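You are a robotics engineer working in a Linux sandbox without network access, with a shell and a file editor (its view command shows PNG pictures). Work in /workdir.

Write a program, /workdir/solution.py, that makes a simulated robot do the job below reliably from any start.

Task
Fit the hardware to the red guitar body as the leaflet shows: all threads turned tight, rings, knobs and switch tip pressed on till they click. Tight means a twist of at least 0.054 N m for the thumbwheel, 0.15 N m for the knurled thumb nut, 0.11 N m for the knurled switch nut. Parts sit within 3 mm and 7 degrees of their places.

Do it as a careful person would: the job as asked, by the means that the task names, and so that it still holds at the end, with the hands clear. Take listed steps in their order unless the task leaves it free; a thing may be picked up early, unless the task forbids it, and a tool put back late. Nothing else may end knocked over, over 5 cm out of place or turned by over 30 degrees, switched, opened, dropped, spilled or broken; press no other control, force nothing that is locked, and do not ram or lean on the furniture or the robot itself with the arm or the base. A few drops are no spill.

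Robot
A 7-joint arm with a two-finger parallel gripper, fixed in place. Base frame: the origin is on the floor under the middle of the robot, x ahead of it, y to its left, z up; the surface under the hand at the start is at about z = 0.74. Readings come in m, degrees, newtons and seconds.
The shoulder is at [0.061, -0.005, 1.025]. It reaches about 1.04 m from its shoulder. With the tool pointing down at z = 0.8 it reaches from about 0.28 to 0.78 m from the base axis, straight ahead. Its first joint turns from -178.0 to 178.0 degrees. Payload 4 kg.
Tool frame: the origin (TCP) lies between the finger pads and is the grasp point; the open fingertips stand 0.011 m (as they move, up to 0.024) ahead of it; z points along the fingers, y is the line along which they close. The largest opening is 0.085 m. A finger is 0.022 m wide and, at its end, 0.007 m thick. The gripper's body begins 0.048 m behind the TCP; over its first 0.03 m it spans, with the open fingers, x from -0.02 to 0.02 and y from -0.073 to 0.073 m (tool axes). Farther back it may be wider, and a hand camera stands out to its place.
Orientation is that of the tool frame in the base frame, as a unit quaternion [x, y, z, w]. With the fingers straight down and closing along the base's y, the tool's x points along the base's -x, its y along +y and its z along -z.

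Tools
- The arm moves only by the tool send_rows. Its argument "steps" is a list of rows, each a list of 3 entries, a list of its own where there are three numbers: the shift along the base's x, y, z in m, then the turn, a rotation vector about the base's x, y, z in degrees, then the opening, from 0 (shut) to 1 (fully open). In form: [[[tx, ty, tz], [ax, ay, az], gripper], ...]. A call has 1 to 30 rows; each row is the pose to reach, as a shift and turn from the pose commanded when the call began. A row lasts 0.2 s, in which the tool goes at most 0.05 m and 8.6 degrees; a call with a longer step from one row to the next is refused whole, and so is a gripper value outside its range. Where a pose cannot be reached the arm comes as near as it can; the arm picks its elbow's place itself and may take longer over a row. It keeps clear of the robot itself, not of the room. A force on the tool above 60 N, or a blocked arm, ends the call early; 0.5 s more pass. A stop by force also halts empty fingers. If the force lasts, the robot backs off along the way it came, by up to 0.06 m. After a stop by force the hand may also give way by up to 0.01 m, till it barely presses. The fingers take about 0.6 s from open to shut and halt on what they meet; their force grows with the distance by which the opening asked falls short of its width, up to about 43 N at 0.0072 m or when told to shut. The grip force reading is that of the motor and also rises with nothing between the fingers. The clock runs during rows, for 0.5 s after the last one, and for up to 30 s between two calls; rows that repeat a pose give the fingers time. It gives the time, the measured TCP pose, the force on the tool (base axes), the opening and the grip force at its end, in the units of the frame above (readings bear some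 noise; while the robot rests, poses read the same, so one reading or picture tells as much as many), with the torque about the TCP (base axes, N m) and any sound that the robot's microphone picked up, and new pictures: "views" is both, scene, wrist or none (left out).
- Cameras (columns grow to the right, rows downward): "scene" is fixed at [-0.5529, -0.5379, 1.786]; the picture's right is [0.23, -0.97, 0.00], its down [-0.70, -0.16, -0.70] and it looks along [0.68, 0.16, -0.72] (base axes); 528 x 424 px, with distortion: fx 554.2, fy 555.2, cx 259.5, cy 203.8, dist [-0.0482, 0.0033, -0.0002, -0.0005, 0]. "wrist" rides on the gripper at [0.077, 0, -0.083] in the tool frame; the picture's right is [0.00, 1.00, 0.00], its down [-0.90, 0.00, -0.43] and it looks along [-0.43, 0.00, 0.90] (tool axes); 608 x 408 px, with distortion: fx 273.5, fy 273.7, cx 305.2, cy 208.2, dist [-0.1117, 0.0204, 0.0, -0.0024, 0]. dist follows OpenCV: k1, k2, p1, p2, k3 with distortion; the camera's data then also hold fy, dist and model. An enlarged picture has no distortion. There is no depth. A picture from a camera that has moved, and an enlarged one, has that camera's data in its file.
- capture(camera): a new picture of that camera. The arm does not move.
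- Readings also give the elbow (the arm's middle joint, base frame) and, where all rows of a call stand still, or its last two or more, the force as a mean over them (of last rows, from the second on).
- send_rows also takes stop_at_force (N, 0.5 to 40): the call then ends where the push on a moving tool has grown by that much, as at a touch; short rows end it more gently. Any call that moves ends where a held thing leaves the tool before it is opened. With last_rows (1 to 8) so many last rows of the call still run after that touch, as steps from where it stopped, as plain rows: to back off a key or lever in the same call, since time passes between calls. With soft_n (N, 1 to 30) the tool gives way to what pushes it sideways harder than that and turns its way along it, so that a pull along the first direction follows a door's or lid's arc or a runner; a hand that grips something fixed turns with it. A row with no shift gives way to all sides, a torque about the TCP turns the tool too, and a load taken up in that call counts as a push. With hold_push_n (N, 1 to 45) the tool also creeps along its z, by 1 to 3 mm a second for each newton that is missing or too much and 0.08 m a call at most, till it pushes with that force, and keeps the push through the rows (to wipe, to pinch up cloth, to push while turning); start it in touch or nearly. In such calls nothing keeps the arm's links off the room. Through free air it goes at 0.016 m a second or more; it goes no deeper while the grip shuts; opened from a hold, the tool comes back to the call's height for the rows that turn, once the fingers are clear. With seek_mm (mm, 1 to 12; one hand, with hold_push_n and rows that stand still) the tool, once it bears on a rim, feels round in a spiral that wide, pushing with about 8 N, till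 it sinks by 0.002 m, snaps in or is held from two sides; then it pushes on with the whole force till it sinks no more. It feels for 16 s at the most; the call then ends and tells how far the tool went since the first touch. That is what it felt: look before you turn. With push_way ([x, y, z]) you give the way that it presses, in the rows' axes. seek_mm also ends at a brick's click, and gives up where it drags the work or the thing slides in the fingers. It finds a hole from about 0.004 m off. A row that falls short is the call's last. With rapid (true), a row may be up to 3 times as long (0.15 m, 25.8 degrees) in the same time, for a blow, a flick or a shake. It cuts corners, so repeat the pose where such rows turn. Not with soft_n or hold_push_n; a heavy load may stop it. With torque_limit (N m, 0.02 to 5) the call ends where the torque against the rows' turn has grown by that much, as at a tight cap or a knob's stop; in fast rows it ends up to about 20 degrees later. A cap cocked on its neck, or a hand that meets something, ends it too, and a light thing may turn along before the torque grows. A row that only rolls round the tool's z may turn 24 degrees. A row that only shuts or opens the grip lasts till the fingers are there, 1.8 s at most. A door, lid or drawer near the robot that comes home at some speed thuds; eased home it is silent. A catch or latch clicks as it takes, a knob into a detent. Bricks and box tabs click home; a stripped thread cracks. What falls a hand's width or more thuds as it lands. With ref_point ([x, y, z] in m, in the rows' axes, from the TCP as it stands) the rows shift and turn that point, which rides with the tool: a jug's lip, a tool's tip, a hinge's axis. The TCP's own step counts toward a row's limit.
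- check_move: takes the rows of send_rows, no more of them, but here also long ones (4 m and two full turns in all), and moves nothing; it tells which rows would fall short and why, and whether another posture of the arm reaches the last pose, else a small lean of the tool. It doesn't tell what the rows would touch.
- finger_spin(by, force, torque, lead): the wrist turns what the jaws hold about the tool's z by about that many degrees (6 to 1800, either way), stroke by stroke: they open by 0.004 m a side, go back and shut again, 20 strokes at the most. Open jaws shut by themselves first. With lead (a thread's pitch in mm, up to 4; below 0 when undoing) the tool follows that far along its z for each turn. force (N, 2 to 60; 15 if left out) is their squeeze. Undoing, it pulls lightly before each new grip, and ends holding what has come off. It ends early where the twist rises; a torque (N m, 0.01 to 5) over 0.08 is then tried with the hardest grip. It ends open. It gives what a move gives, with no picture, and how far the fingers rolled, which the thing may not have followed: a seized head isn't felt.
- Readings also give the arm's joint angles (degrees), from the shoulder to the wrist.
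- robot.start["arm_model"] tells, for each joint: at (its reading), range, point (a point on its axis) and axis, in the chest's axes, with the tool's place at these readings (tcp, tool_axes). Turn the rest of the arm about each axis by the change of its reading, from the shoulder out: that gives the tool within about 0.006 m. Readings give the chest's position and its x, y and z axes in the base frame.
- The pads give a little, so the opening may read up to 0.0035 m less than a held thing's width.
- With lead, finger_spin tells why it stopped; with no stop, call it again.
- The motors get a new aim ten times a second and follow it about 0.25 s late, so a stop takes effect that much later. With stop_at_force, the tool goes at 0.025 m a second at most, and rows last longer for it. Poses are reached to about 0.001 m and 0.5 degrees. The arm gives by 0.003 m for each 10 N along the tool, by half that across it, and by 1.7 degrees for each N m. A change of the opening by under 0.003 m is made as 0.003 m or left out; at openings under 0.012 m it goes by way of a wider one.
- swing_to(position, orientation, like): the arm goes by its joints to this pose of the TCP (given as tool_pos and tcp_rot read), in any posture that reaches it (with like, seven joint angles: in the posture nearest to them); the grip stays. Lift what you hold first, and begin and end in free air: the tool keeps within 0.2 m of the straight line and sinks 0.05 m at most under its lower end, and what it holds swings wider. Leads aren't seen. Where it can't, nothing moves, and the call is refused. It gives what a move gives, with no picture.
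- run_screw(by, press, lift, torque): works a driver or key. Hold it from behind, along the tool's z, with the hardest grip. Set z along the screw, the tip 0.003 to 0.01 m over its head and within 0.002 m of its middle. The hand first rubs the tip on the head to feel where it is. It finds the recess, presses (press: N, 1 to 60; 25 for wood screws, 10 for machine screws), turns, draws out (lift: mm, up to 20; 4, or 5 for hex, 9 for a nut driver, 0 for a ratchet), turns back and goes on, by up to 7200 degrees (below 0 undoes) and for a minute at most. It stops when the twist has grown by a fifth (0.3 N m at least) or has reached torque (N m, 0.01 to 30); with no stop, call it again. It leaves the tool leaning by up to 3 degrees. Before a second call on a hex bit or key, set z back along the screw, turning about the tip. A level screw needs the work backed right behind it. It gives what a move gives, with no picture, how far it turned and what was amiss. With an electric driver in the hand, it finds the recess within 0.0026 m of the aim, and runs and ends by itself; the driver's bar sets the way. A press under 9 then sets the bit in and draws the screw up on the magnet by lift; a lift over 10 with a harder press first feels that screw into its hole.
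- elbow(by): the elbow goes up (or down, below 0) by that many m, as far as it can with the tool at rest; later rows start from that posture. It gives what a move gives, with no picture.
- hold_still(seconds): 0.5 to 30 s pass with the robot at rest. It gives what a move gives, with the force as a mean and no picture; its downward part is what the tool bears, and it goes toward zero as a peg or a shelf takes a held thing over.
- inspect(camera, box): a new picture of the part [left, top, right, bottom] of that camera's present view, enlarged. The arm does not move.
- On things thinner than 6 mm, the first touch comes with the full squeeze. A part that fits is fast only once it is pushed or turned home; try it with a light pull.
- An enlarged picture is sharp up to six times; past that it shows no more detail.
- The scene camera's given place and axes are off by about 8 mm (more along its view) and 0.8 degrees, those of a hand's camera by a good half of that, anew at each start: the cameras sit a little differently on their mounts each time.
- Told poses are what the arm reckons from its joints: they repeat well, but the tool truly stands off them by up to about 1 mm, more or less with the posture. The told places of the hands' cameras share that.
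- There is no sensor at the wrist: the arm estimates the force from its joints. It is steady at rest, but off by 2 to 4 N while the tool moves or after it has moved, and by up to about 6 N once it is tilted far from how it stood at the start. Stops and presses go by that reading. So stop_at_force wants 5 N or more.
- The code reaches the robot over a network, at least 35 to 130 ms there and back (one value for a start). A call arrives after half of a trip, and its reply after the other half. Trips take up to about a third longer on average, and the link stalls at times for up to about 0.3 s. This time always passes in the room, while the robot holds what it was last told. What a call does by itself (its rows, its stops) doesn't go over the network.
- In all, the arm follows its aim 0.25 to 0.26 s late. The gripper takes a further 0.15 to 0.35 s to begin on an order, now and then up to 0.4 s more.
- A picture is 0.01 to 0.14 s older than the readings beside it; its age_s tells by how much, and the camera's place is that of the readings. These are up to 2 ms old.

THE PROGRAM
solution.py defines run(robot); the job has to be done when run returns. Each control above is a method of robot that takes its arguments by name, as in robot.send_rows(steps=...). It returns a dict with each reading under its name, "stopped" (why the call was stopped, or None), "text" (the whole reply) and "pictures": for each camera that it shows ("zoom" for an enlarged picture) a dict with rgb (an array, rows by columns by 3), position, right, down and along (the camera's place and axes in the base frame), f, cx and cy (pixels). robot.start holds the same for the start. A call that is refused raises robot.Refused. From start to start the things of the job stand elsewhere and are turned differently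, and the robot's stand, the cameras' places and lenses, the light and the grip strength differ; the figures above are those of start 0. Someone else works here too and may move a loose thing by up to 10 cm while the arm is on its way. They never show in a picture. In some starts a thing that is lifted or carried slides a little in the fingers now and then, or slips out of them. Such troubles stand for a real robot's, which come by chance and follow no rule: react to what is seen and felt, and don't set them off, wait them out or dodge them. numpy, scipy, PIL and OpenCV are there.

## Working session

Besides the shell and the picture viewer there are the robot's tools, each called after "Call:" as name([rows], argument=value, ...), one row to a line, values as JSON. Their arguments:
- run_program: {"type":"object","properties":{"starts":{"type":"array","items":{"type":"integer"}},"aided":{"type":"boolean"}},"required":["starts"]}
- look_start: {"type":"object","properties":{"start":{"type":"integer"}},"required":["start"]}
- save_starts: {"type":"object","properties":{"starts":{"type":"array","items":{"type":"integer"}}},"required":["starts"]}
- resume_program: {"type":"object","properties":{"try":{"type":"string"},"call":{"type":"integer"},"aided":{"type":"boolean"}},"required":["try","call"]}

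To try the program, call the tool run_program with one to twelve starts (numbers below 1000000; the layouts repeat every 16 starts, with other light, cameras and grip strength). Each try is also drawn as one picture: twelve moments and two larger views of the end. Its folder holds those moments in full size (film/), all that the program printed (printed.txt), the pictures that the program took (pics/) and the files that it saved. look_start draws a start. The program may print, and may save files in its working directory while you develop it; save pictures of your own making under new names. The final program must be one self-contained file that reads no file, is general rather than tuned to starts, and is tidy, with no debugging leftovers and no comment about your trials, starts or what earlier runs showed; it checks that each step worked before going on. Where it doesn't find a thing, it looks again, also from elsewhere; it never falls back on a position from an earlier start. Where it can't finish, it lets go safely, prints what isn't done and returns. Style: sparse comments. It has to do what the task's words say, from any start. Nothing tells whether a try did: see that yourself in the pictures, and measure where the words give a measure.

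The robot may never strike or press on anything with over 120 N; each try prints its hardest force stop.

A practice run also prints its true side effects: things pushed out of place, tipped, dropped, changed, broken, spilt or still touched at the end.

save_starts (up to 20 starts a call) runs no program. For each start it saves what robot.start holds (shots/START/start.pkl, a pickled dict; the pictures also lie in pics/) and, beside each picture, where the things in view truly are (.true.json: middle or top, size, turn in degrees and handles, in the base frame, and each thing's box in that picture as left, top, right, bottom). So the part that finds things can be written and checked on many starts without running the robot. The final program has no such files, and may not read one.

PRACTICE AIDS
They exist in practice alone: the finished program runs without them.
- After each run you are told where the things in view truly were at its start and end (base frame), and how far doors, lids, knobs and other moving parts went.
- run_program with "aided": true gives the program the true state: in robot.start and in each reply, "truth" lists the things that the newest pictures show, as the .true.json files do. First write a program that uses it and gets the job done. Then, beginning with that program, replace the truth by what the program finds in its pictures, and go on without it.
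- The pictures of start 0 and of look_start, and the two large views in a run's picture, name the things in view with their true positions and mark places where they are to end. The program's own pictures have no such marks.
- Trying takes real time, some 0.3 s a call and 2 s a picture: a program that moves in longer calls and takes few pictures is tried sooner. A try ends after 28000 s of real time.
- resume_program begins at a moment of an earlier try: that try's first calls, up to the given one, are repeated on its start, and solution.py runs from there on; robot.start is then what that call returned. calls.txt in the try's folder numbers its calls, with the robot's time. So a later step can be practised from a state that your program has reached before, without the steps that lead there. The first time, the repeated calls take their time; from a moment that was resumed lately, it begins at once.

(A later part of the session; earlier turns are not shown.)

```bash
cd /workdir && cat src/10_geometry.py src/20_view.py src/30_shapes.py src/35_kinds.py
```

```text
"""Fits the hardware to the red guitar body in the leaflet's order."""
from collections import namedtuple
from functools import lru_cache
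from itertools import product

import cv2
import numpy as np
from scipy import fft, ndimage
from scipy.spatial import ConvexHull
from scipy.spatial.transform import Rotation

MM = 1e-3
TABLE_Z = 0.74
BODY_HEIGHT = 0.046
UP = np.array([0.0, 0.0, 1.0])


class Setback(Exception):
    """A step did not work out; it may be tried again."""


class Defeat(Exception):
    """The job cannot be finished."""


# ---------------------------------------------------------------- geometry

def frame(p=(0, 0, 0), rot=None):
    T = np.eye(4)
    T[:3, 3] = p
    if rot is not None:
        T[:3, :3] = rot
    return T


def rotation(vector):
    return cv2.Rodrigues(np.asarray(vector, float))[0]


def rotvec(R):
    return Rotation.from_matrix(R[:3, :3]).as_rotvec()


def about(axis, degrees):
    return frame(rot=rotation(np.eye(3)[axis] * np.radians(degrees)))


def level(p, yaw=0.0):
    return frame(p) @ about(2, yaw)


def nudge(v):
    return frame(v[:3], rotation(v[3:6]))


def inverse(T):
    return frame(-T[:3, :3].T @ T[:3, 3], T[:3, :3].T)


def carried(T, points):
    return np.asarray(points) @ T[:3, :3].T + T[:3, 3]


def lifted(T, height):
    return frame(UP * height) @ T


def unit(v):
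    return v / (np.linalg.norm(v, axis=-1, keepdims=True) + 1e-18)


def wrapped(degrees, period=360.0):
    return (degrees + period / 2) % period - period / 2


def heading(v):
    return np.degrees(np.arctan2(v[1], v[0]))


def tilt_of(T):
    return np.degrees(np.arccos(np.clip(abs(T[2, 2]), 0, 1)))


def posture(T):
    """How a part lies: 0 on its foot, 1 on its side, 2 upside down."""
    return int(T[2, 2] < 0.5) + int(T[2, 2] < -0.5)


def apart(A, B):
    return np.linalg.norm(A[:3, 3] - B[:3, 3])


def arc(a, b):
    """Rotation vector that takes direction a to b the short way."""
    axis = np.cross(a, b) + (0, -1e-9, 0)
    return unit(axis) * np.arctan2(np.linalg.norm(axis), np.dot(a, b))


def pointing(p, yaw, lean=0.0):
    """Tool pose, fingers down, camera side toward yaw; lean tips the fingers toward that side."""
    return level(p, yaw) @ about(0, 180) @ about(1, lean)


def circle(diameter, x=0.0, y=0.0, n=36):
    t = np.arange(n) * 2 * np.pi / n
    return np.c_[x + diameter / 2 * np.cos(t), y + diameter / 2 * np.sin(t)]


def rounded(a, b, r, x=0.0, y=0.0):
    corners = []
    for k, (sx, sy) in enumerate([(1, 1), (-1, 1), (-1, -1), (1, -1)]):
        t = np.linspace(0, np.pi / 2, 7) + k * np.pi / 2
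        corners.append(np.c_[x + sx * (a / 2 - r) + r * np.cos(t), y + sy * (b / 2 - r) + r * np.sin(t)])
    return np.vstack(corners)


def along(outline, z, step):
    """Evenly spaced points and tangents (m) on a closed outline given in mm."""
    ring = np.vstack([outline, outline[:1]]).astype(float)
    s = np.r_[0, np.cumsum(np.linalg.norm(np.diff(ring, axis=0), axis=1))]
    n = max(12, int(s[-1] / step))
    at = (np.arange(n) + 0.5) * s[-1] / n

    def point(t):
        return np.c_[np.interp(t % s[-1], s, ring[:, 0]), np.interp(t % s[-1], s, ring[:, 1]), np.full(n, z)]
    return point(at) * MM, unit(point(at + 0.3) - point(at - 0.3))


def padded(points, margin):
    return np.vstack([points + (x, y, 0) for x in (-margin, margin) for y in (-margin, margin)])


def grid(xs, ys, z=0.0):
    x, y = np.meshgrid(xs, ys)
    return np.stack([x, y, np.full_like(x, z, dtype=float)], axis=-1)


# ---------------------------------------------------------------- pictures

NOMINAL_MOUNT = frame([0.077, 0, -0.0824]) @ about(1, -25.47) @ about(2, 90)


def told_pose(picture):
    axes = np.array([picture[k] for k in ("right", "down", "along")]).T
    return frame(picture["position"], Rotation.from_matrix(axes).as_matrix())


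class View:
    """A picture and the pose of its camera."""

    def __init__(self, picture, camera, tool=None, opening=None):
        self.rgb = picture["rgb"]
        self.smooth = cv2.GaussianBlur(self.rgb.astype(np.float32), (0, 0), 0.9)
        self.size = np.array(self.rgb.shape[1::-1])
        self.f = picture["f"]
        self.centre = np.array([picture["cx"], picture["cy"]])
        self.k = picture.get("dist", (0, 0))[:2]
        self.camera, self.tool, self.opening = camera, tool, opening
        self.screens = []
        self.clear = np.ones(self.rgb.shape[:2], np.uint8)
        if tool is not None:
            for box in finger_boxes(opening, 0.001):
                self.blank(carried(tool, box))

    def blank(self, corners):
        hull = cv2.convexHull(np.clip(self.project(corners), -9000, 9000).astype(np.int32))
        cv2.fillConvexPoly(self.clear, hull, 0)

    def project(self, points, camera=None):
        q = carried(inverse(self.camera if camera is None else camera), points)
        n = q[..., :2] / np.maximum(q[..., 2:], 0.005)
        if self.k[0]:
            r2 = np.minimum((n * n).sum(-1, keepdims=True), 2.0)
            n = n * (1 + self.k[0] * r2 + self.k[1] * r2 * r2)
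        return n * self.f + self.centre

    def shows(self, uv, margin=3):
        inside = ((uv >= margin) & (uv < self.size - 1 - margin)).all(-1)
        i = np.clip(uv, 0, self.size - 1).astype(int)
        return inside & (self.clear[i[..., 1], i[..., 0]] > 0)

    def screened(self, points):
        """Which points lie behind the posed shapes listed in screens."""
        hidden = np.zeros(len(points), bool)
        for shape, pose in self.screens:
            back = inverse(pose)
            for solid in shape.solids:
                hidden |= solid.hides(carried(back, points), carried(back, self.camera[:3, 3]))
        return hidden

    def sample(self, uv):
        flat = uv.astype(np.float32).reshape(len(uv), -1, 2)
        colours = cv2.remap(self.smooth, flat, None, cv2.INTER_LINEAR, borderMode=cv2.BORDER_REPLICATE)
        return colours.reshape(uv.shape[:-1] + (3,))

    def rectified(self, points):
        uv = self.project(points)
        return self.sample(uv), self.shows(uv)


def fingertip(opening):
    """How far the fingertips stand ahead of the TCP."""
    return 0.0104 + np.sqrt(0.0575 ** 2 - (opening / 2 - 0.0055) ** 2) - 0.044


def box(x, y, z):
    return np.array([(a, b, c) for a in x for b in y for c in z], float)


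def finger_boxes(opening, grow=0.0):
    """Corners of convex pieces that enclose the two fingers, in the tool frame, from the tips back."""
    tip, y = fingertip(opening), opening / 2

    def section(x, inner, outer, z):
        return box([-x - grow, x + grow], [inner - grow / 2, outer + grow], [z + grow])
    heel, knee = section(0.0135, y, y + 0.021, tip - 0.034), section(0.02, y, y + 0.033, tip - 0.046)
    pieces = [(section(0.011, y, y + 0.0075, tip), section(0.011, y, y + 0.0075, tip - 0.038)),
              (section(0.008, y + 0.006, y + 0.014, tip - 0.009), heel), (heel, knee),
              (knee, section(0.02, 0, y / 3 + 0.063, -0.075)),
              (section(0.02, 0, y / 3 + 0.063, -0.075), section(0.02, 0, y / 3 + 0.055, -0.097))]
    return [np.vstack(piece) * (1, side, 1) for piece in pieces for side in (1, -1)]


def correlate(field, templates):
    """Slides each centred template over the field."""
    h, w = field.shape
    size = [fft.next_fast_len(n + len(templates[0])) for n in (h, w)]
    spectrum = fft.fft2(field.astype(np.complex64), size)
    for template in templates:
        c = len(template) // 2
        kernel = fft.fft2(np.conj(template[::-1, ::-1]).astype(np.complex64), size)
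        yield fft.ifft2(spectrum * kernel).real[c:c + h, c:c + w]


# ---------------------------------------------------------------- shapes (mm, z up from the foot)

class Solid:
    """A convex prism, or a cone where the upper outline is scaled; foot and top tell which rims show."""

    def __init__(self, outline, z0, z1, taper=1.0, step=1.5, foot=True, top=True):
        self.outline, self.z0, self.z1, self.foot, self.top = np.asarray(outline, float), z0, z1, foot, top
        self.lower, self.tangent = along(self.outline, z0, step)
        middle = self.outline.mean(0) * MM
        self.upper = np.c_[middle + (self.lower[:, :2] - middle) * taper, np.full(len(self.lower), z1 * MM)]
        self.normal = unit(np.cross(self.tangent, self.upper - self.lower))
        self.round = np.ptp(np.linalg.norm(self.outline - self.outline.mean(0), axis=1)) < 0.1
        self.rungs = np.linspace(0, 1, int((z1 - z0) / step) + 2)[1:-1, None]
        thin = max(1, len(self.lower) // 40)
        self.corners = np.vstack([self.lower[::thin], self.upper[::thin]])
        self.planes = np.unique(ConvexHull(self.corners).equations.round(6), axis=0)

    def edges(self, eye):
        facing = ((eye - self.lower) * self.normal).sum(1)
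        front = facing > 0
        top = (front | (eye[2] > self.z1 * MM)) & self.top
        foot = (front | (eye[2] < self.z0 * MM)) & self.foot
        yield self.upper[top], self.tangent[top]
        yield self.lower[foot], self.tangent[foot]
        if self.round:
            for i in np.flatnonzero(front != np.roll(front, 1)):
                w = facing[i] / (facing[i] - facing[i - 1])
                a, b = ((1 - w) * ring[i] + w * ring[i - 1] for ring in (self.lower, self.upper))
                yield a + self.rungs * (b - a), np.tile(unit(b - a), (len(self.rungs), 1))

    def hides(self, points, eye):
        depth = points @ self.planes[:, :3].T + self.planes[:, 3] + 0.3 * MM
        rate = (eye - points) @ self.planes[:, :3].T
        t = -depth / np.where(np.abs(rate) < 1e-12, 1e-12, rate)
        return np.where(rate < 0, t, 0).max(1).clip(0) < np.where(rate >= 0, t, 1).min(1)


class Shape:
    """Solids, and lines drawn on their tops and under their foot (holes, studs)."""

    def __init__(self, solids, marks=(), step=1.2, under=()):
        self.solids = solids
        self.marks = [along(outline, z, step) for outline, z in marks]
        self.under = [along(outline, z, step) for outline, z in under]

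    def edges(self, eye):
        groups = [(None, p, t) for p, t in self.marks if eye[2] > p[0, 2]]
        groups += [(None, p, t) for p, t in self.under if eye[2] < p[0, 2]]
        groups += [(solid, p, t) for solid in self.solids for p, t in solid.edges(eye)]
        points, tangents = [], []
        for owner, p, t in groups:
            for solid in self.solids:
                if solid is not owner and len(p):
                    free = ~solid.hides(p, eye)
                    p, t = p[free], t[free]
            points.append(p)
            tangents.append(t)
        return np.vstack(points), np.vstack(tangents)


BODY_OUTLINE = np.array([
    (-224, 0), (-219, -58), (-203, -102), (-178, -134), (-150, -152), (-120, -156), (-88, -153), (-55, -141),
    (-20, -118), (15, -103), (45, -104), (80, -113), (115, -118), (141, -112), (150, -96), (138, -80),
    (110, -66), (101, -52), (110, -37), (152, -33), (152, 30), (140, 55), (172, 78), (182, 102), (165, 123),
    (135, 130), (100, 125), (65, 113), (30, 107), (-5, 115), (-45, 138), (-80, 152), (-115, 157), (-148, 152),
    (-178, 136), (-203, 104), (-219, 60)], float)
STUDS = [(-133, 41), (-133, -41)]
POSTS = [(-89, 37), (-89, -37)]
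SWITCH = (129, 92)
POTS = [(-177, -84), (-134, -113), (-83, -113), (-35, -92)]
PEGS = [(5, -61), (53, -84), (93, -69)]
CAVITIES = [(-45, 0), (45, 0)]
CAVITY_DEPTH = 20
FREE_PATCHES = [(-183, 5), (15, 76), (-105, 103)]
RIMS = {at: (rounded(39.3, 71.3, 3, *at), 0) for at in CAVITIES}
CAVITY_RIMS = Shape([], RIMS.values(), step=2.5)
CAVITY_WALLS = Shape([Solid(rounded(*block, 0.1, x + dx, dy), -CAVITY_DEPTH, 0, step=10) for x, _ in CAVITIES
                      for block, dx, dy in [((24, 120), -31.7, 0), ((24, 120), 31.7, 0),
                                            ((80, 40), 0, -55.7), ((80, 40), 0, 55.7)]])


def collar(at, diameter, z0, z1):
    return [Solid(circle(diameter, *at), z0, z1, step=0.8, foot=False)]


def pin(at, diameter, z0, z1, chamfer, top):
    return collar(at, diameter, z0, z1 - chamfer) + [
        Solid(circle(diameter, *at), z1 - chamfer, z1, top / diameter, 0.6, foot=False)]


FITTINGS = {at: collar(at, 13.4, 0, 2.1) + pin(at, 7.9, 2.1, 21.1, 1.6, 6) for at in STUDS}
FITTINGS.update({at: collar(at, 9.4, 0, 3.1) + pin(at, 4, 3.1, 19.1, 1.3, 2) for at in POSTS})
FITTINGS.update({at: collar(at, 10.5, 0, 7.2) + pin(at, 4.4, 7.2, 13.2, 1.3, 2.6) for at in PEGS})
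FITTINGS.update({at: pin(at, 6, 2.3, 12.2, 1.3, 4.2) for at in POTS})
FITTINGS[SWITCH] = pin(SWITCH, 11.7, 0, 9, 1.3, 10) + collar(SWITCH, 5.9, 9, 12.1) + pin(SWITCH, 3.6, 12.1, 21, 1.1, 2.2)


def disc(diameter, height, hole):
    return Shape([Solid(circle(diameter), 0, height, step=0.8)], [(circle(hole), height)], 0.8, [(circle(hole), 0)])


def holes(diameter, places, z):
    return [(circle(diameter, *at), z) for at in places]


GUARD_OUTLINE = np.array([
    (-59, 10), (-56.4, 2.9), (-50.7, -4.7), (-43.6, -10), (-34.3, -13.6), (-22.1, -16.4), (0, -20.4), (20.7, -23.6),
    (37.9, -25.3), (49.3, -25.3), (55.7, -22.9), (59.6, -17.9), (59.4, -10.7), (56.4, -1.4), (50.7, 7.9),
    (43.9, 16.1), (33.6, 20.1), (17.9, 23.1), (0, 24.4), (-22, 24.4), (-42.1, 23.1), (-53.6, 20.7), (-59.6, 16.7)])
GUARD_HOLES = [(-43.8, 12.4), (4.2, -10.6), (44.2, 4.4)]
POLES = [(x, y) for x in (-9, 9) for y in (-25, -15, -5, 5, 15, 25)]
SADDLES = [rounded(5.1, 8.3, 0.5, 0, y) for y in np.arange(-2.5, 3) * 10.5]


def rest(a, b, pegs):
    """A dark plate with stepped pegs."""
    solids = [Solid(rounded(a, b, 0.1), 0, 1.3, foot=False)]
    for x, y, shoulder, pin in pegs:
        solids += [Solid(circle(shoulder, x, y), 1.3, 8, foot=False), Solid(circle(pin, x, y), 8, 13, foot=False)]
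    return Shape(solids)


def blue(rgb):
    return rgb[2] > 1.45 * rgb[0]


def orange(rgb):
    return rgb[0] > 1.2 * rgb[1] and rgb[0] > 1.9 * rgb[2]


def golden(rgb):
    return rgb[0] > 1.5 * rgb[2]


def neutral(rgb):
    return not blue(rgb) and not golden(rgb)


def dark(rgb):
    return neutral(rgb) and rgb.mean() < 135


def pale(rgb):
    return neutral(rgb) and rgb.mean() > 120


class Kind:
    """A sort of thing. Period is the turn after which it looks the same, 0 where it is round."""

    def __init__(self, name, count, shape, period, tint=None, perch=0, reversible=False, lies=0):
        self.name, self.count, self.shape, self.period, self.tint = name, count, shape, period, tint
        self.perch, self.reversible = perch * MM, reversible
        self.corners = np.vstack([solid.corners for solid in shape.solids])
        self.height = self.corners[:, 2].max()
        self.width, self.length = sorted(np.ptp(self.corners[:, :2], axis=0))
        self.middle = frame(UP * self.height / 2)
        self.postures = [np.eye(4), self.resting((-1, 0, 0)), self.resting(-UP)]
        self.lying = self.postures[lies]
        self.radius = np.linalg.norm(carried(self.lying, self.corners)[:, :2], axis=1).max()

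    def resting(self, up):
        """Its pose on the ground over the origin with the given direction of its own upward."""
        pose = frame(rot=rotation(arc(up, UP))) @ inverse(self.middle)
        return lifted(pose, -carried(pose, self.corners)[:, 2].min())

    def plain(self, pose):
        """The one of a pose's look-alikes that has its top up if it can, and its -x side above its +x side."""
        if self.reversible and pose[2, 2] < 0:
            pose = pose @ self.middle @ about(1, 180) @ inverse(self.middle)
        turn = heading(-pose[2]) if posture(pose) else 0
        return pose @ about(2, turn - wrapped(turn, self.period) if self.period else turn)


WHEEL = Kind("thumbwheel", 2, disc(17.8, 5, 4.6), 0, perch=4, reversible=True)
THUMB_NUT = Kind("thumb nut", 2, disc(20.8, 10, 8.6), 0, reversible=True)
SWITCH_NUT = Kind("switch nut", 1, disc(18.8, 6.5, 12.6), 0, reversible=True)
WASHER = Kind("switch washer", 1, disc(36, 2, 12.8), 0, pale, perch=6, reversible=True)
KNOB = Kind("knob", 4, Shape([Solid(circle(24.85), 0, 12.9, 0.99, 0.8)], step=0.5, under=[(circle(6.6), 0)]), 0)
TIP = Kind("switch tip", 1, Shape([Solid(circle(9.3), 0, 14.4, step=0.6), Solid(circle(9.3), 14.4, 17.5, 0.57, 0.6, False)],
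                                  step=0.6, under=[(circle(4.2), 0)]), 0, orange, lies=1)
PAD = Kind("pad", 2, Shape([Solid(rounded(37.2, 69.1, 3.5), 0.8, 7.8)]), 180, blue, reversible=True)
PICKUP = Kind("pickup", 2, Shape([Solid(rounded(37.7, 69.6, 4), 0.7, 21.5)], holes(4.9, POLES, 22.2), 2.0), 180, neutral)
RING = Kind("ring", 2, Shape([Solid(rounded(47.6, 87.7, 3.2), 0.3, 7)], [(rounded(39.2, 71.2, 3), 7)], 1.5,
                             [(rounded(39.2, 71.2, 3), 0.3)]), 180, pale, reversible=True)
TAILPIECE = Kind("tailpiece", 1, Shape(
    [Solid(rounded(18.4, 103, 9.1), 0, 7.6), Solid(rounded(18, 58.2, 2), 7.6, 14.5, foot=False, top=False)],
    holes(9.1, [(0, -41), (0, 41)], 7.6), 0.7, holes(9.1, [(0, -41), (0, 41)], 0)), 180)
BRIDGE = Kind("bridge", 1, Shape(
    [Solid(rounded(11.9, 87.2, 5.9), 0, 10)] + [Solid(saddle, 10, 12.8, foot=False) for saddle in SADDLES],
    holes(5, [(0, -37), (0, 37)], 10), 0.6, holes(5, [(0, -37), (0, 37)], 0)), 180)
GUARD = Kind("pickguard", 1, Shape([Solid(GUARD_OUTLINE, 0.6, 2.5)], holes(5, GUARD_HOLES, 2.5), 0.5), 360, pale, 8)
KINDS = [GUARD, RING, PICKUP, PAD, TAILPIECE, BRIDGE, WASHER, THUMB_NUT, SWITCH_NUT, WHEEL, KNOB, TIP]
RESTS = [Kind("strip", 2, rest(23.8, 73.5, [(0, 24.7, 14, 7), (0, -25.3, 10.6, 3)]), 360, dark),
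         Kind("plate", 1, rest(78.5, 73.5, [(-27.3, -15, 19, 11), (27, -24.8, 16, 11), (20.4, 24.7, 8.6, 3)]),
              360, dark)]
```

```bash
cd /workdir && cat src/40_fit.py src/45_find.py src/47_hunt.py src/50_room.py
```

```text
# ---------------------------------------------------------------- fitting shapes to pictures

def edge_field(rgb, seen, soft):
    """Saturated edge strength with twice the edge's direction as its phase."""
    gx, gy = (cv2.Sobel(rgb, cv2.CV_32F, *d) / 8 for d in ((1, 0), (0, 1)))
    z = (gx * gx - gy * gy).sum(-1) + 2j * (gx * gy).sum(-1)
    return z / (np.abs(z) + soft ** 2) * cv2.erode(seen.astype(np.uint8), np.ones((3, 3)))


def edge_template(points, tangents, step, radius):
    template = np.zeros((2 * radius + 1,) * 2, np.complex64)
    uv = points[:, :2] / step + radius
    phase = -np.exp(2j * np.arctan2(tangents[:, 1], tangents[:, 0])) / len(uv)
    i, w = np.floor(uv).astype(int), uv % 1
    for a in (0, 1):
        for b in (0, 1):
            np.add.at(template, (i[:, 1] + b, i[:, 0] + a), phase * abs(1 - a - w[:, 0]) * abs(1 - b - w[:, 1]))
    return template


class Match:
    """The visible edges of a posed shape, paired with edges in a view."""

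    def __init__(self, view, shape, pose, reach):
        self.view = view
        eye = carried(inverse(pose), view.camera[:3, 3])
        points, tangents = shape.edges(eye)
        uv = view.project(carried(pose, points))
        seen = view.shows(uv) & ~view.screened(carried(pose, points))
        self.points, uv = points[seen], uv[seen]
        self.scale = view.f / np.linalg.norm(eye - points.mean(0))
        self.reach = max(2.0, reach * self.scale)
        if len(uv):
            way = unit(view.project(carried(pose, self.points + 1e-4 * tangents[seen])) - uv)
            self.normal = way[:, ::-1] * (1, -1)
            self.pair(uv)

    def pair(self, uv):
        d = np.arange(-self.reach - 1.5, self.reach + 1.6, 0.5)
        line = uv[:, None] + d[:, None] * self.normal[:, None]
        side = 1.5 * self.normal[:, None, ::-1] * (-1, 1)
        colours = sum(self.view.sample(line + k * side) for k in (-1, 0, 1)) / 3
        g = np.linalg.norm(colours[:, 2:] - colours[:, :-2], axis=2)
        mid, d = g[:, 1:-1], d[2:-2]
        peaks = ((mid >= g[:, 2:]) & (mid >= g[:, :-2])) * mid
        i, n = (np.sqrt(peaks) * np.exp(-(d / self.reach) ** 2)).argmax(1), np.arange(len(uv))
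        a, b, c = g[n, i], g[n, i + 1], g[n, i + 2]
        self.offset = d[i] + 0.5 * np.clip(0.5 * (a - c) / np.minimum(a - 2 * b + c, -1e-6), -1, 1)
        self.target = uv + self.offset[:, None] * self.normal
        self.ridges = peaks ** 2 / (peaks ** 2 + 25)
        self.weight = self.ridges[n, i]

    def misses(self, pose, camera=None):
        return ((self.view.project(carried(pose, self.points), camera) - self.target) * self.normal).sum(1)

    def merits(self, shifts, blur):
        """Summed edge strength for rows of shifts (px) along the normals."""
        sigma = max(1.2, 2 * blur * self.scale)
        ridges = ndimage.gaussian_filter1d(self.ridges, sigma, mode="constant") * sigma * 2.5
        columns = np.clip(np.round(2 * (shifts + self.reach - 0.5)).astype(int), 0, ridges.shape[1] - 1)
        return np.minimum(ridges, 1)[np.arange(len(ridges)), columns].sum(1)


def matches_of(views, shape, pose, reach):
    return [m for m in (Match(view, shape, pose, reach * MM) for view in views) if len(m.points)]


def slopes(function, x):
    return np.array([function(x + e) - function(x - e) for e in np.eye(len(x)) * 1e-6]).T / 2e-6


def settle(misses, weight, scale, x, centre, spread, rounds=3):
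    """Robust least squares with a Gaussian prior on x."""
    for _ in range(rounds):
        r, J = misses(x), slopes(misses, x)
        w = weight / (scale ** 2 + r ** 2)
        x = x - np.linalg.solve(J.T @ (J * w[:, None]) + np.diag(spread ** -2.0),
                                J.T @ (w * r) + (x - centre) / spread ** 2)
    return x


def scatter(matches, posed, spread):
    """The best of many trial poses, drawn ever closer together."""
    random, best = np.random.default_rng(0), np.zeros(6)
    rates = [slopes(lambda v: m.misses(posed(v)), best) for m in matches]
    count = sum(len(m.points) for m in matches)
    for width, blur in ((1.0, 0.35), (0.45, 0.22), (0.2, 0.12)):
        trials = np.vstack([best, best + random.normal(size=(1200, 6)) * spread * width])
        merit = sum(m.merits(trials @ J.T, blur * MM) for m, J in zip(matches, rates)) / count
        best = trials[(merit - 0.004 * ((trials / spread) ** 2).sum(1)).argmax()]
    return best


def support(views, shape, pose):
    """Share of the shape's visible edges that the pictures bear out."""
    hits = [m.weight * (np.abs(m.offset) < max(1.0, 0.35 * MM * m.scale)) for m in matches_of(views, shape, pose, 0.7)]
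    hits = np.concatenate(hits + [np.zeros(0)])
    return hits.mean() if len(hits) > 15 else 0.0


def refine(views, shape, pose, spread, axes=np.eye(4), search=True):
    """Fits a pose; spread is its doubt in mm and degrees along axes given in the shape's frame."""
    spread = np.maximum(np.r_[np.multiply(spread[:3], MM), np.radians(spread[3:])], 1e-6)
    x, before, after = np.zeros(6), pose @ axes, inverse(axes)

    def posed(v):
        return before @ nudge(v) @ after
    matches = matches_of(views, shape, pose, 3 * spread[:3].max() / MM + 2) if search else []
    if matches:
        x = scatter(matches, posed, spread)
    for reach in (0.9, 0.6, 0.4):
        matches = matches_of(views, shape, posed(x), reach)
        if matches:
            x = settle(lambda v: np.concatenate([m.misses(posed(v)) for m in matches]),
                       np.concatenate([m.weight for m in matches]),
                       np.concatenate([np.full(len(m.points), max(0.6, m.reach / 4)) for m in matches]),
                       x, np.zeros(6), spread, rounds=2)
    return posed(x)


def rough_body(view):
    """The body's pose from its red silhouette."""
    step = 0.006
    xs, ys = np.arange(-0.7, 1.1, step), np.arange(-1.0, 1.0, step)
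    rgb, seen = view.rectified(grid(xs, ys, TABLE_Z + 0.8 * BODY_HEIGHT))
    red = np.clip((rgb[..., 0] / (rgb[..., 1:].max(-1) + 8) - 1.15) / 0.35, 0, 1)
    yaws = np.arange(-180, 180, 3)
    templates = []
    for yaw in yaws:
        corners = BODY_OUTLINE @ about(2, yaw)[:2, :2].T * MM / step + 45
        inside = cv2.fillPoly(np.zeros((91, 91), np.uint8), [np.int32(np.round(corners))], 1)
        templates.append((2.0 * inside - cv2.dilate(inside, np.ones((7, 7)))) / inside.sum())
    scores = correlate((2 * red - 1) * seen, templates)
    score, yaw, at = max((s.max(), yaw, s.argmax()) for yaw, s in zip(yaws, scores))
    row, col = divmod(at, len(xs))
    return score, level([xs[col], ys[row], TABLE_Z + BODY_HEIGHT], yaw)


def locate_body(view, guess, reach=0.03, turn=8, heights=range(-20, 21, 4)):
    """The body's pose from the rims of its two pickup cavities."""
    step = 0.001
    span = np.arange(-0.08 - reach, 0.08 + reach, step)
    points, tangents = CAVITY_RIMS.edges(UP)
    yaws = np.arange(-turn, turn + 0.1, 1.0)
    templates = [edge_template(carried(about(2, a), points), carried(about(2, a), tangents), step, 80) for a in yaws]
    found = []
    for z in np.multiply(heights, MM):
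        field = edge_field(*view.rectified(carried(guess, grid(span, span, z))), soft=6)
        _, yaw, at = max((s.max(), yaw, s.argmax()) for yaw, s in zip(yaws, correlate(field, templates)))
        row, col = divmod(at, len(span))
        pose = refine([view], CAVITY_RIMS, guess @ level([span[col], span[row], z], yaw), (1, 1, 3, 0.5, 0.5, 0.7))
        found.append((support([view], CAVITY_RIMS, pose), pose))
    return max(found, key=lambda f: f[0])


def calibrate(views, poses):
    """The hand camera's mount and the body's pose that suit all the views."""
    def mount(v):
        return NOMINAL_MOUNT @ nudge(v[:6])

    def body(v):
        return start @ nudge(v[6:])
    start = level(np.r_[np.mean([T[:2, 3] for T in poses], 0), TABLE_Z + BODY_HEIGHT], heading(poses[0][:3, 0]))
    matches = [Match(view, CAVITY_RIMS, pose, 0.6 * MM) for view, pose in zip(views, poses)]
    spread = np.r_[[0.005] * 3, [0.01] * 3, 0.05, 0.05, 2e-5, 2e-5, 2e-5, 0.1]
    x = np.zeros(12)
    for scale in (30, 5, 1):
        x = settle(lambda v: np.concatenate([m.misses(body(v), m.view.tool @ mount(v)) for m in matches]),
                   np.concatenate([m.weight for m in matches]), scale, x, np.zeros(12), spread)
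    error = max(np.median(np.abs(m.misses(body(x), m.view.tool @ mount(x)))) / m.scale for m in matches)
    return mount(x), body(x), error



# ---------------------------------------------------------------- finding parts

class Part:
    """A thing of some kind, where it was last seen."""

    def __init__(self, kind, pose, views=(), likeness=1.0):
        self.kind, self.pose, self.views = kind, pose, []
        if views:
            self.score = (likeness + support(views, kind.shape, pose)) / 2
            self.colour = colour_of(views, kind, pose)

    @property
    def middle(self):
        return carried(self.pose, UP * self.kind.height / 2)

    def clashes(self, other):
        """Whether the two sightings cannot both be true."""
        kinds = {self.kind, other.kind}
        if len(kinds) > 1 and (kinds & set(RESTS) or RING in kinds and not kinds & {PAD, PICKUP}):
            return False
        small, large = sorted((self, other), key=lambda part: part.kind.radius)
        outline = carried(large.pose, large.kind.corners)[:, :2] / MM
        inside = cv2.pointPolygonTest(cv2.convexHull(np.float32(outline)), tuple(small.middle[:2] / MM), True)
        return inside > -0.2 * small.kind.width / MM


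def mosaic_edges(views, points):
    field = np.zeros(points.shape[:2], np.complex64)
    for view in views:
        rgb, seen = view.rectified(points)
        if seen.any():
            edges = edge_field(rgb, seen, soft=5)
            field = np.where(np.abs(edges) > np.abs(field), edges, field)
    return field


def colour_of(views, kind, pose):
    """Median colour of a part's upper side."""
    scale = {RING: (0.9, 0.91, 1), TIP: (0.5, 0.5, 0.5)}.get(kind, (0.82, 0.82, 1))
    points = carried(pose, kind.shape.solids[0].upper * scale)
    colours = np.vstack([rgb[seen] for rgb, seen in (view.rectified(points) for view in views)])
    return np.median(colours, 0) if len(colours) else np.full(3, np.nan)


def candidates(views, kind, region, half, count):
    """Likely poses of a kind lying within half (x, y) of a level frame on the surface."""
    step = np.clip(kind.radius / 18, 0.0006, 0.0016)
    points, tangents = kind.shape.edges(carried(inverse(kind.lying), 10 * UP))
    points, tangents = carried(kind.lying, points), tangents @ kind.lying[:3, :3].T
    z = 0.006 if kind is TIP else kind.shape.solids[0].z1 * MM
    face = (np.abs(points[:, 2] - z) < (0.01 if kind is TIP else 0.001)) & (np.abs(tangents[:, 2]) < 0.7)
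    period = 180 if kind in RESTS else 360 if kind is TIP else kind.period
    yaws = np.arange(0, period or 1, np.degrees(1.6 * step / kind.radius))
    radius = int(kind.radius / step) + 3
    templates = [edge_template(carried(about(2, a), points[face]), carried(about(2, a), tangents[face]), step, radius)
                 for a in yaws]
    xs, ys = (np.arange(-h - kind.radius, h + kind.radius, step) for h in half)
    field = mosaic_edges(views, carried(region, grid(xs, ys, z + kind.perch)))
    best, turn = np.full(field.shape, -1.0), np.zeros(field.shape)
    for yaw, score in zip(yaws, correlate(field, templates)):
        turn[score > best] = yaw
        best = np.maximum(best, score)
    found = []
    while len(found) < count and best.max() > 0.4:
        row, col = divmod(best.argmax(), len(xs))
        pose = region @ level([xs[col], ys[row], kind.perch], turn[row, col]) @ kind.lying
        if kind.tint is None or kind.tint(colour_of(views, kind, pose)):
            found.append((best.max(), pose))
        cv2.circle(best, (int(col), int(row)), int(0.008 / step), -1.0, -1)
    return found


def fit_part(views, kind, pose, floor, leeway):
    """Fits a loose part: flat on the floor or on a rest, unless a tilted pose does better by the leeway."""
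    pose = kind.plain(pose)
    lying = kind.postures[posture(pose)]
    axes = kind.middle @ frame(rot=lying[:3, :3].T)
    centre = pose @ axes
    turn = min(8.0, np.degrees(0.001 / kind.radius)) if kind.period or posture(pose) == 1 else 0
    snug = (1, 1, 0.25, 0.1, 0.1, turn)
    lowest = min(floor, carried(pose, kind.corners)[:, 2].min()) - 0.001

    def flat(z, yaw=0):
        return level(np.r_[centre[:2, 3], floor + z], heading(centre[:3, 0]) + yaw) @ lying

    def rated(start, spread, bonus):
        fit = refine(views, kind.shape, start, spread, axes)
        sunk = max(0.0, lowest - carried(fit, kind.corners)[:, 2].min())
        return support(views, kind.shape, fit) + bonus - 0.1 * sunk / MM, fit
    fits = [rated(flat(z), snug, leeway - z) for z in ((0, 0.0013, 0.008) if kind.perch else (0,))]
    if kind in RESTS or kind is TIP:
        fits.append(rated(flat(0, 180), snug, leeway))
    if kind not in RESTS and max(merit for merit, _ in fits) < 0.97:
        fits.append(rated(pose, (1, 1, 2, 3, 3, turn), 0))
        for a in np.arange(6 * (kind in (WHEEL, WASHER))) * np.pi / 3:
            tipped = nudge(np.radians(25 if kind is WHEEL else 12) * np.r_[0, 0, 0, np.cos(a), np.sin(a), 0])
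            fits.append(rated(flat(0.004) @ axes @ tipped @ inverse(axes), (0.7, 0.7, 1, 5, 5, 0), 0))
    return kind.plain(max(fits, key=lambda fit: fit[0])[1])


def sightings(views, kinds, region, half, leeway=0.3):
    found = []
    for kind in kinds:
        for likeness, pose in candidates(views, kind, region, half, kind.count + 1):
            if likeness > 0.45:
                found.append(Part(kind, fit_part(views, kind, pose, region[2, 3], leeway), views, likeness))
    return found


def sifted(found, known=()):
    """The best sightings that agree with each other, with what is known and with the number of each kind."""
    kept = list(known)
    for part in sorted(found, key=lambda p: -p.score):
        have = sum(other.kind is part.kind for other in kept)
        if part.score > 0.6 and have < part.kind.count and not any(part.clashes(other) for other in kept):
            kept.append(part)
    return kept[len(known):]


# ---------------------------------------------------------------- finding a part that has tumbled

def attitudes(kind):
    """Ways in which a part can be tipped against a line of sight."""
    rolls = range(-45, 46, 15) if kind is GUARD else range(0, 91 if kind.reversible else 181, 15)
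    pitches = range(-42, 43, 14) if kind.period else (0,)
    return [about(0, pitch) @ about(1, roll) @ inverse(kind.middle) for roll, pitch in product(rolls, pitches)]


def strange_edges(view, plane, span, known):
    """The edge field on a plane, less the edges of the known posed shapes."""
    rgb, seen = view.rectified(carried(plane, grid(span, span)))
    eye = carried(inverse(plane), view.camera[:3, 3])
    explained = np.zeros(seen.shape, np.uint8)
    for shape, pose in known:
        p = carried(inverse(plane) @ pose, shape.edges(carried(inverse(pose), view.camera[:3, 3]))[0])
        cells = (p[:, :2] * eye[2] / (eye[2] - p[:, 2:]) - span[0]) / (span[1] - span[0])
        for u, v in np.round(cells).astype(int).tolist():
            cv2.circle(explained, (u, v), 1, 1, -1)
    return edge_field(rgb, seen, soft=5) * (1 - 0.75 * explained)


def glimpses(view, kind, centre, half, heights, known):
    """Likely poses of a part in any attitude within half of a point, its middle between two heights."""
    eye = view.camera[:3, 3]
    facing = frame(eye, rotation(arc(UP, unit(eye - centre))))
    near, far = (eye[2] - np.array(heights[::-1])) / facing[2, 2]
    depths = np.linspace(near, far, int(2 + (far - near) / min(0.025, 0.0007 / kind.radius)))
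    step = np.clip(kind.radius / 16, 0.0006, 0.0018)
    radius, inner = int(1.1 * np.hypot(kind.radius, kind.height / 2) / step) + 3, int(half / step)
    n = fft.next_fast_len(2 * (inner + radius) + 1)
    span = (np.arange(n) - inner - radius) * step
    planes = [facing @ frame(-depth * UP) for depth in depths]
    spectra = fft.fft2(np.complex64([strange_edges(view, plane, span, known) for plane in planes]))
    peaks = []
    for attitude in attitudes(kind):
        points, tangents = kind.shape.edges(carried(inverse(attitude), UP * depths.mean()))
        points, tangents = carried(attitude, points), tangents @ attitude[:3, :3].T
        broadside = np.abs(tangents[:, 2]) < 0.85
        points, tangents = (points / (1 - points[:, 2:] / depths.mean()))[broadside], tangents[broadside]
        for yaw in np.arange(0, 360, np.degrees(1.8 * step / kind.radius) if kind.period else 12):
            turn = about(2, yaw)
            template = edge_template(carried(turn, points), carried(turn, tangents), step, radius)
            scores = fft.ifft2(spectra * np.conj(fft.fft2(template, (n, n)))).real[:, :2 * inner + 1, :2 * inner + 1]
            i, row, col = np.unravel_index(scores.argmax(), scores.shape)
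            pose = planes[i] @ frame(np.r_[col - inner, row - inner, 0] * step) @ turn @ attitude
            peaks.append((scores[i, row, col] * len(points) ** 0.25, pose))
    return [pose for _, pose in sorted(peaks, key=lambda peak: -peak[0])]


def distinct(kind, poses, count):
    """The first few poses that differ from each other."""
    ends = [(0, 0, 0), (0, 0, kind.height)] + [(0, y * kind.length / 2, 0) for y in (-1, 1) if kind.period]
    kept = []
    for pose in poses:
        marks = carried(pose, ends)
        if all(np.linalg.norm(marks[:, None] - other, axis=2).min(1).max() > 0.003 + kind.radius / 10
               or pose[:3, 2] @ known[:3, 2] < 0.95 for known, other in kept):
            kept.append((pose, marks))
            if len(kept) == count:
                break
    return [pose for pose, _ in kept]


def tumbled(views, kind, centre, half, relief, known):
    """The part near a point in whatever attitude, by a view from above and others from the side; or None."""
    ground = relief.heights(grid(*(c + np.linspace(-half, half, 25) for c in centre[:2])), 0)
    heights = ground.min() + 0.003, np.percentile(ground, 97) + 0.012 + kind.radius / 3
    eye = views[0].camera[:3, 3]

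    def fitted(seen, pose, spread):
        sight = rotation(arc(UP, unit(eye - pose[:3, 3])))
        return refine(seen, kind.shape, pose, spread, kind.middle @ frame(rot=pose[:3, :3].T @ sight))

    def merit(seen, pose):
        corners = carried(pose, kind.corners)
        under = carried(pose, np.vstack([kind.corners * (s, s, 1) for s in (1, 0.7, 0.4, 0.1)]))
        buried = np.mean(relief.heights(corners, 0) - corners[:, 2] > (0.004 if len(seen) > 1 else 0.015))
        afloat = max(0.0, -relief.depth(under, 3) - (0.003 if len(seen) > 1 else 0.015))
        edges = len(kind.shape.edges(carried(inverse(pose), eye))[0])
        return support(seen, kind.shape, pose) - 0.5 * buried - 20 * afloat + 0.15 * np.log(edges)
    poses = distinct(kind, glimpses(views[0], kind, centre, half, heights, known), 40)
    turn = np.degrees(0.001 / kind.radius)
    for seen, spread, count in ((views[:1], (0.7, 0.7, 4, 5, 5, turn), 14), (views, (0.7, 0.7, 6, 3, 3, turn / 2), 6),
                                (views, (1, 1, 1.5, 6, 6, turn), 1)):
        poses = [fitted(seen, pose, spread) for pose in poses]
        poses = distinct(kind, sorted(poses, key=lambda pose: -merit(seen, pose)), count)
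    part = Part(kind, kind.plain(poses[0]), views, support(views, kind.shape, poses[0]))
    part.views = views
    sunk = np.mean(relief.heights(carried(part.pose, kind.corners), 0) - carried(part.pose, kind.corners)[:, 2] > 0.004)
    return part if part.score - 0.5 * sunk > 0.6 and (kind.tint is None or kind.tint(part.colour)) else None


# ---------------------------------------------------------------- free room

def filled(corners, n=7):
    """Points on the surface of a box given by its eight corners."""
    w = np.c_[np.linspace(1, 0, n), np.linspace(0, 1, n)]
    points = np.einsum("ia,jb,kc,abcd->ijkd", w, w, w, corners.reshape(2, 2, 2, 3))
    shell = np.ones((n, n, n), bool)
    shell[1:-1, 1:-1, 1:-1] = False
    return points[shell]


HAND_BODY = np.vstack([filled(box(*limits) * MM) for limits in [
    ((-36, 36), (-45, 45), (-170, -85)), ((-42, 42), (-42, 42), (-330, -170)),
    ((38, 100), (-16, 16), (-127, -83)), ((38, 82), (-48, 48), (-167, -146)), ((-57, -34), (-20, 20), (-123, -83))]])


@lru_cache(None)
def hand_points(*openings):
    """Points on the fingers' ends, and on the rest of the hand, in the tool frame."""
    pieces = [[filled(piece) for piece in finger_boxes(opening)] for opening in openings]
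    return np.vstack([p for each in pieces for p in each[:6]]), np.vstack(pieces[-1][6:] + [HAND_BODY])


LEAFLET_FOOT, LEAFLET_LEAN, LEAFLET_HEIGHT, WALL = 0.173, np.radians(30), 0.27, 0.382


class Relief:
    """The heights of all that stands on the table, on a millimetre grid along the body's axes."""
    CORNER = np.array([-650, -400])

    def __init__(self, body, leaflet, parts):
        self.back, self.leaflet = inverse(body), leaflet
        self.z = np.full((900, 1300), TABLE_Z, np.float32)
        outline = np.int32(BODY_OUTLINE - self.CORNER)
        cv2.fillPoly(self.z, [outline], body[2, 3])
        cv2.polylines(self.z, [outline], True, body[2, 3], 9)
        for rim, _ in RIMS.values():
            cv2.fillPoly(self.z, [np.int32(np.round(rim - self.CORNER))], body[2, 3] - CAVITY_DEPTH * MM)
        for solid in sum(FITTINGS.values(), []):
            self.stand(carried(body, solid.corners))
        for part in parts:
            hole = carried(part.pose, RING.shape.marks[0][0]) if part.kind is RING else None
            for solid in part.kind.shape.solids:
                self.stand(carried(part.pose, solid.corners), hole)
        self.grown = {}

    def cells(self, points):
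        return np.round(carried(self.back, points)[..., :2] / MM - self.CORNER).astype(np.int32)

    def stand(self, corners, hole=None):
        mask = cv2.fillConvexPoly(np.zeros(self.z.shape, np.uint8), cv2.convexHull(self.cells(corners)), 1)
        if hole is not None:
            cv2.fillConvexPoly(mask, cv2.convexHull(self.cells(hole)), 0)
        np.maximum(self.z, np.float32(corners[:, 2].max()), out=self.z, where=mask > 0)

    def heights(self, points, margin):
        """The greatest height within margin (mm) of each point."""
        if margin not in self.grown:
            kernel = cv2.getStructuringElement(cv2.MORPH_ELLIPSE if margin < 10 else cv2.MORPH_RECT,
                                               (2 * margin + 1,) * 2)
            self.grown[margin] = cv2.dilate(self.z, kernel)
        cells = np.clip(self.cells(points), 0, np.array(self.z.shape[::-1]) - 1)
        return self.grown[margin][cells[..., 1], cells[..., 0]]

    def depth(self, points, margin):
        return (self.heights(points, margin) - points[:, 2]).max()

    def intrusion(self, tool, openings, margin=1):
        """By how much the tool would have to rise to be clear."""
        ends, others = hand_points(*(round(opening, 3) for opening in openings))
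        return max(self.depth(carried(tool, ends), margin), self.depth(carried(tool, others), 2 * margin + 1) + 0.003)

    def gap(self, tool, opening, load=np.zeros((0, 3))):
        """How far the hand and its load keep from the leaflet and the wall behind it."""
        points = np.vstack(hand_points(round(opening, 3)) + (load,))
        x, y, z = (carried(self.back @ tool, points) + UP * BODY_HEIGHT).T
        before = (LEAFLET_FOOT - y) * np.cos(LEAFLET_LEAN) + z * np.sin(LEAFLET_LEAN)
        board = np.max([self.leaflet[0] - x, x - self.leaflet[1], before, -before - 0.04, z - LEAFLET_HEIGHT], axis=0)
        return min(board.min(), WALL - y.max())


def leaflet_sides(views, table):
    """Where the leaflet's stand ends to the left and right, along the body."""
    sides = []
    for xs in (np.arange(-0.3, -0.16, MM), np.arange(0.27, 0.13, -MM)):
        field = mosaic_edges(views, carried(table, grid(xs, np.arange(0.19, 0.31, MM))))
        lines = np.flatnonzero(np.percentile(ndimage.maximum_filter1d(field.real, 3), 25, axis=0) > 0.6)
        sides.append(xs[lines[0] if len(lines) else 0])
    return sides
```

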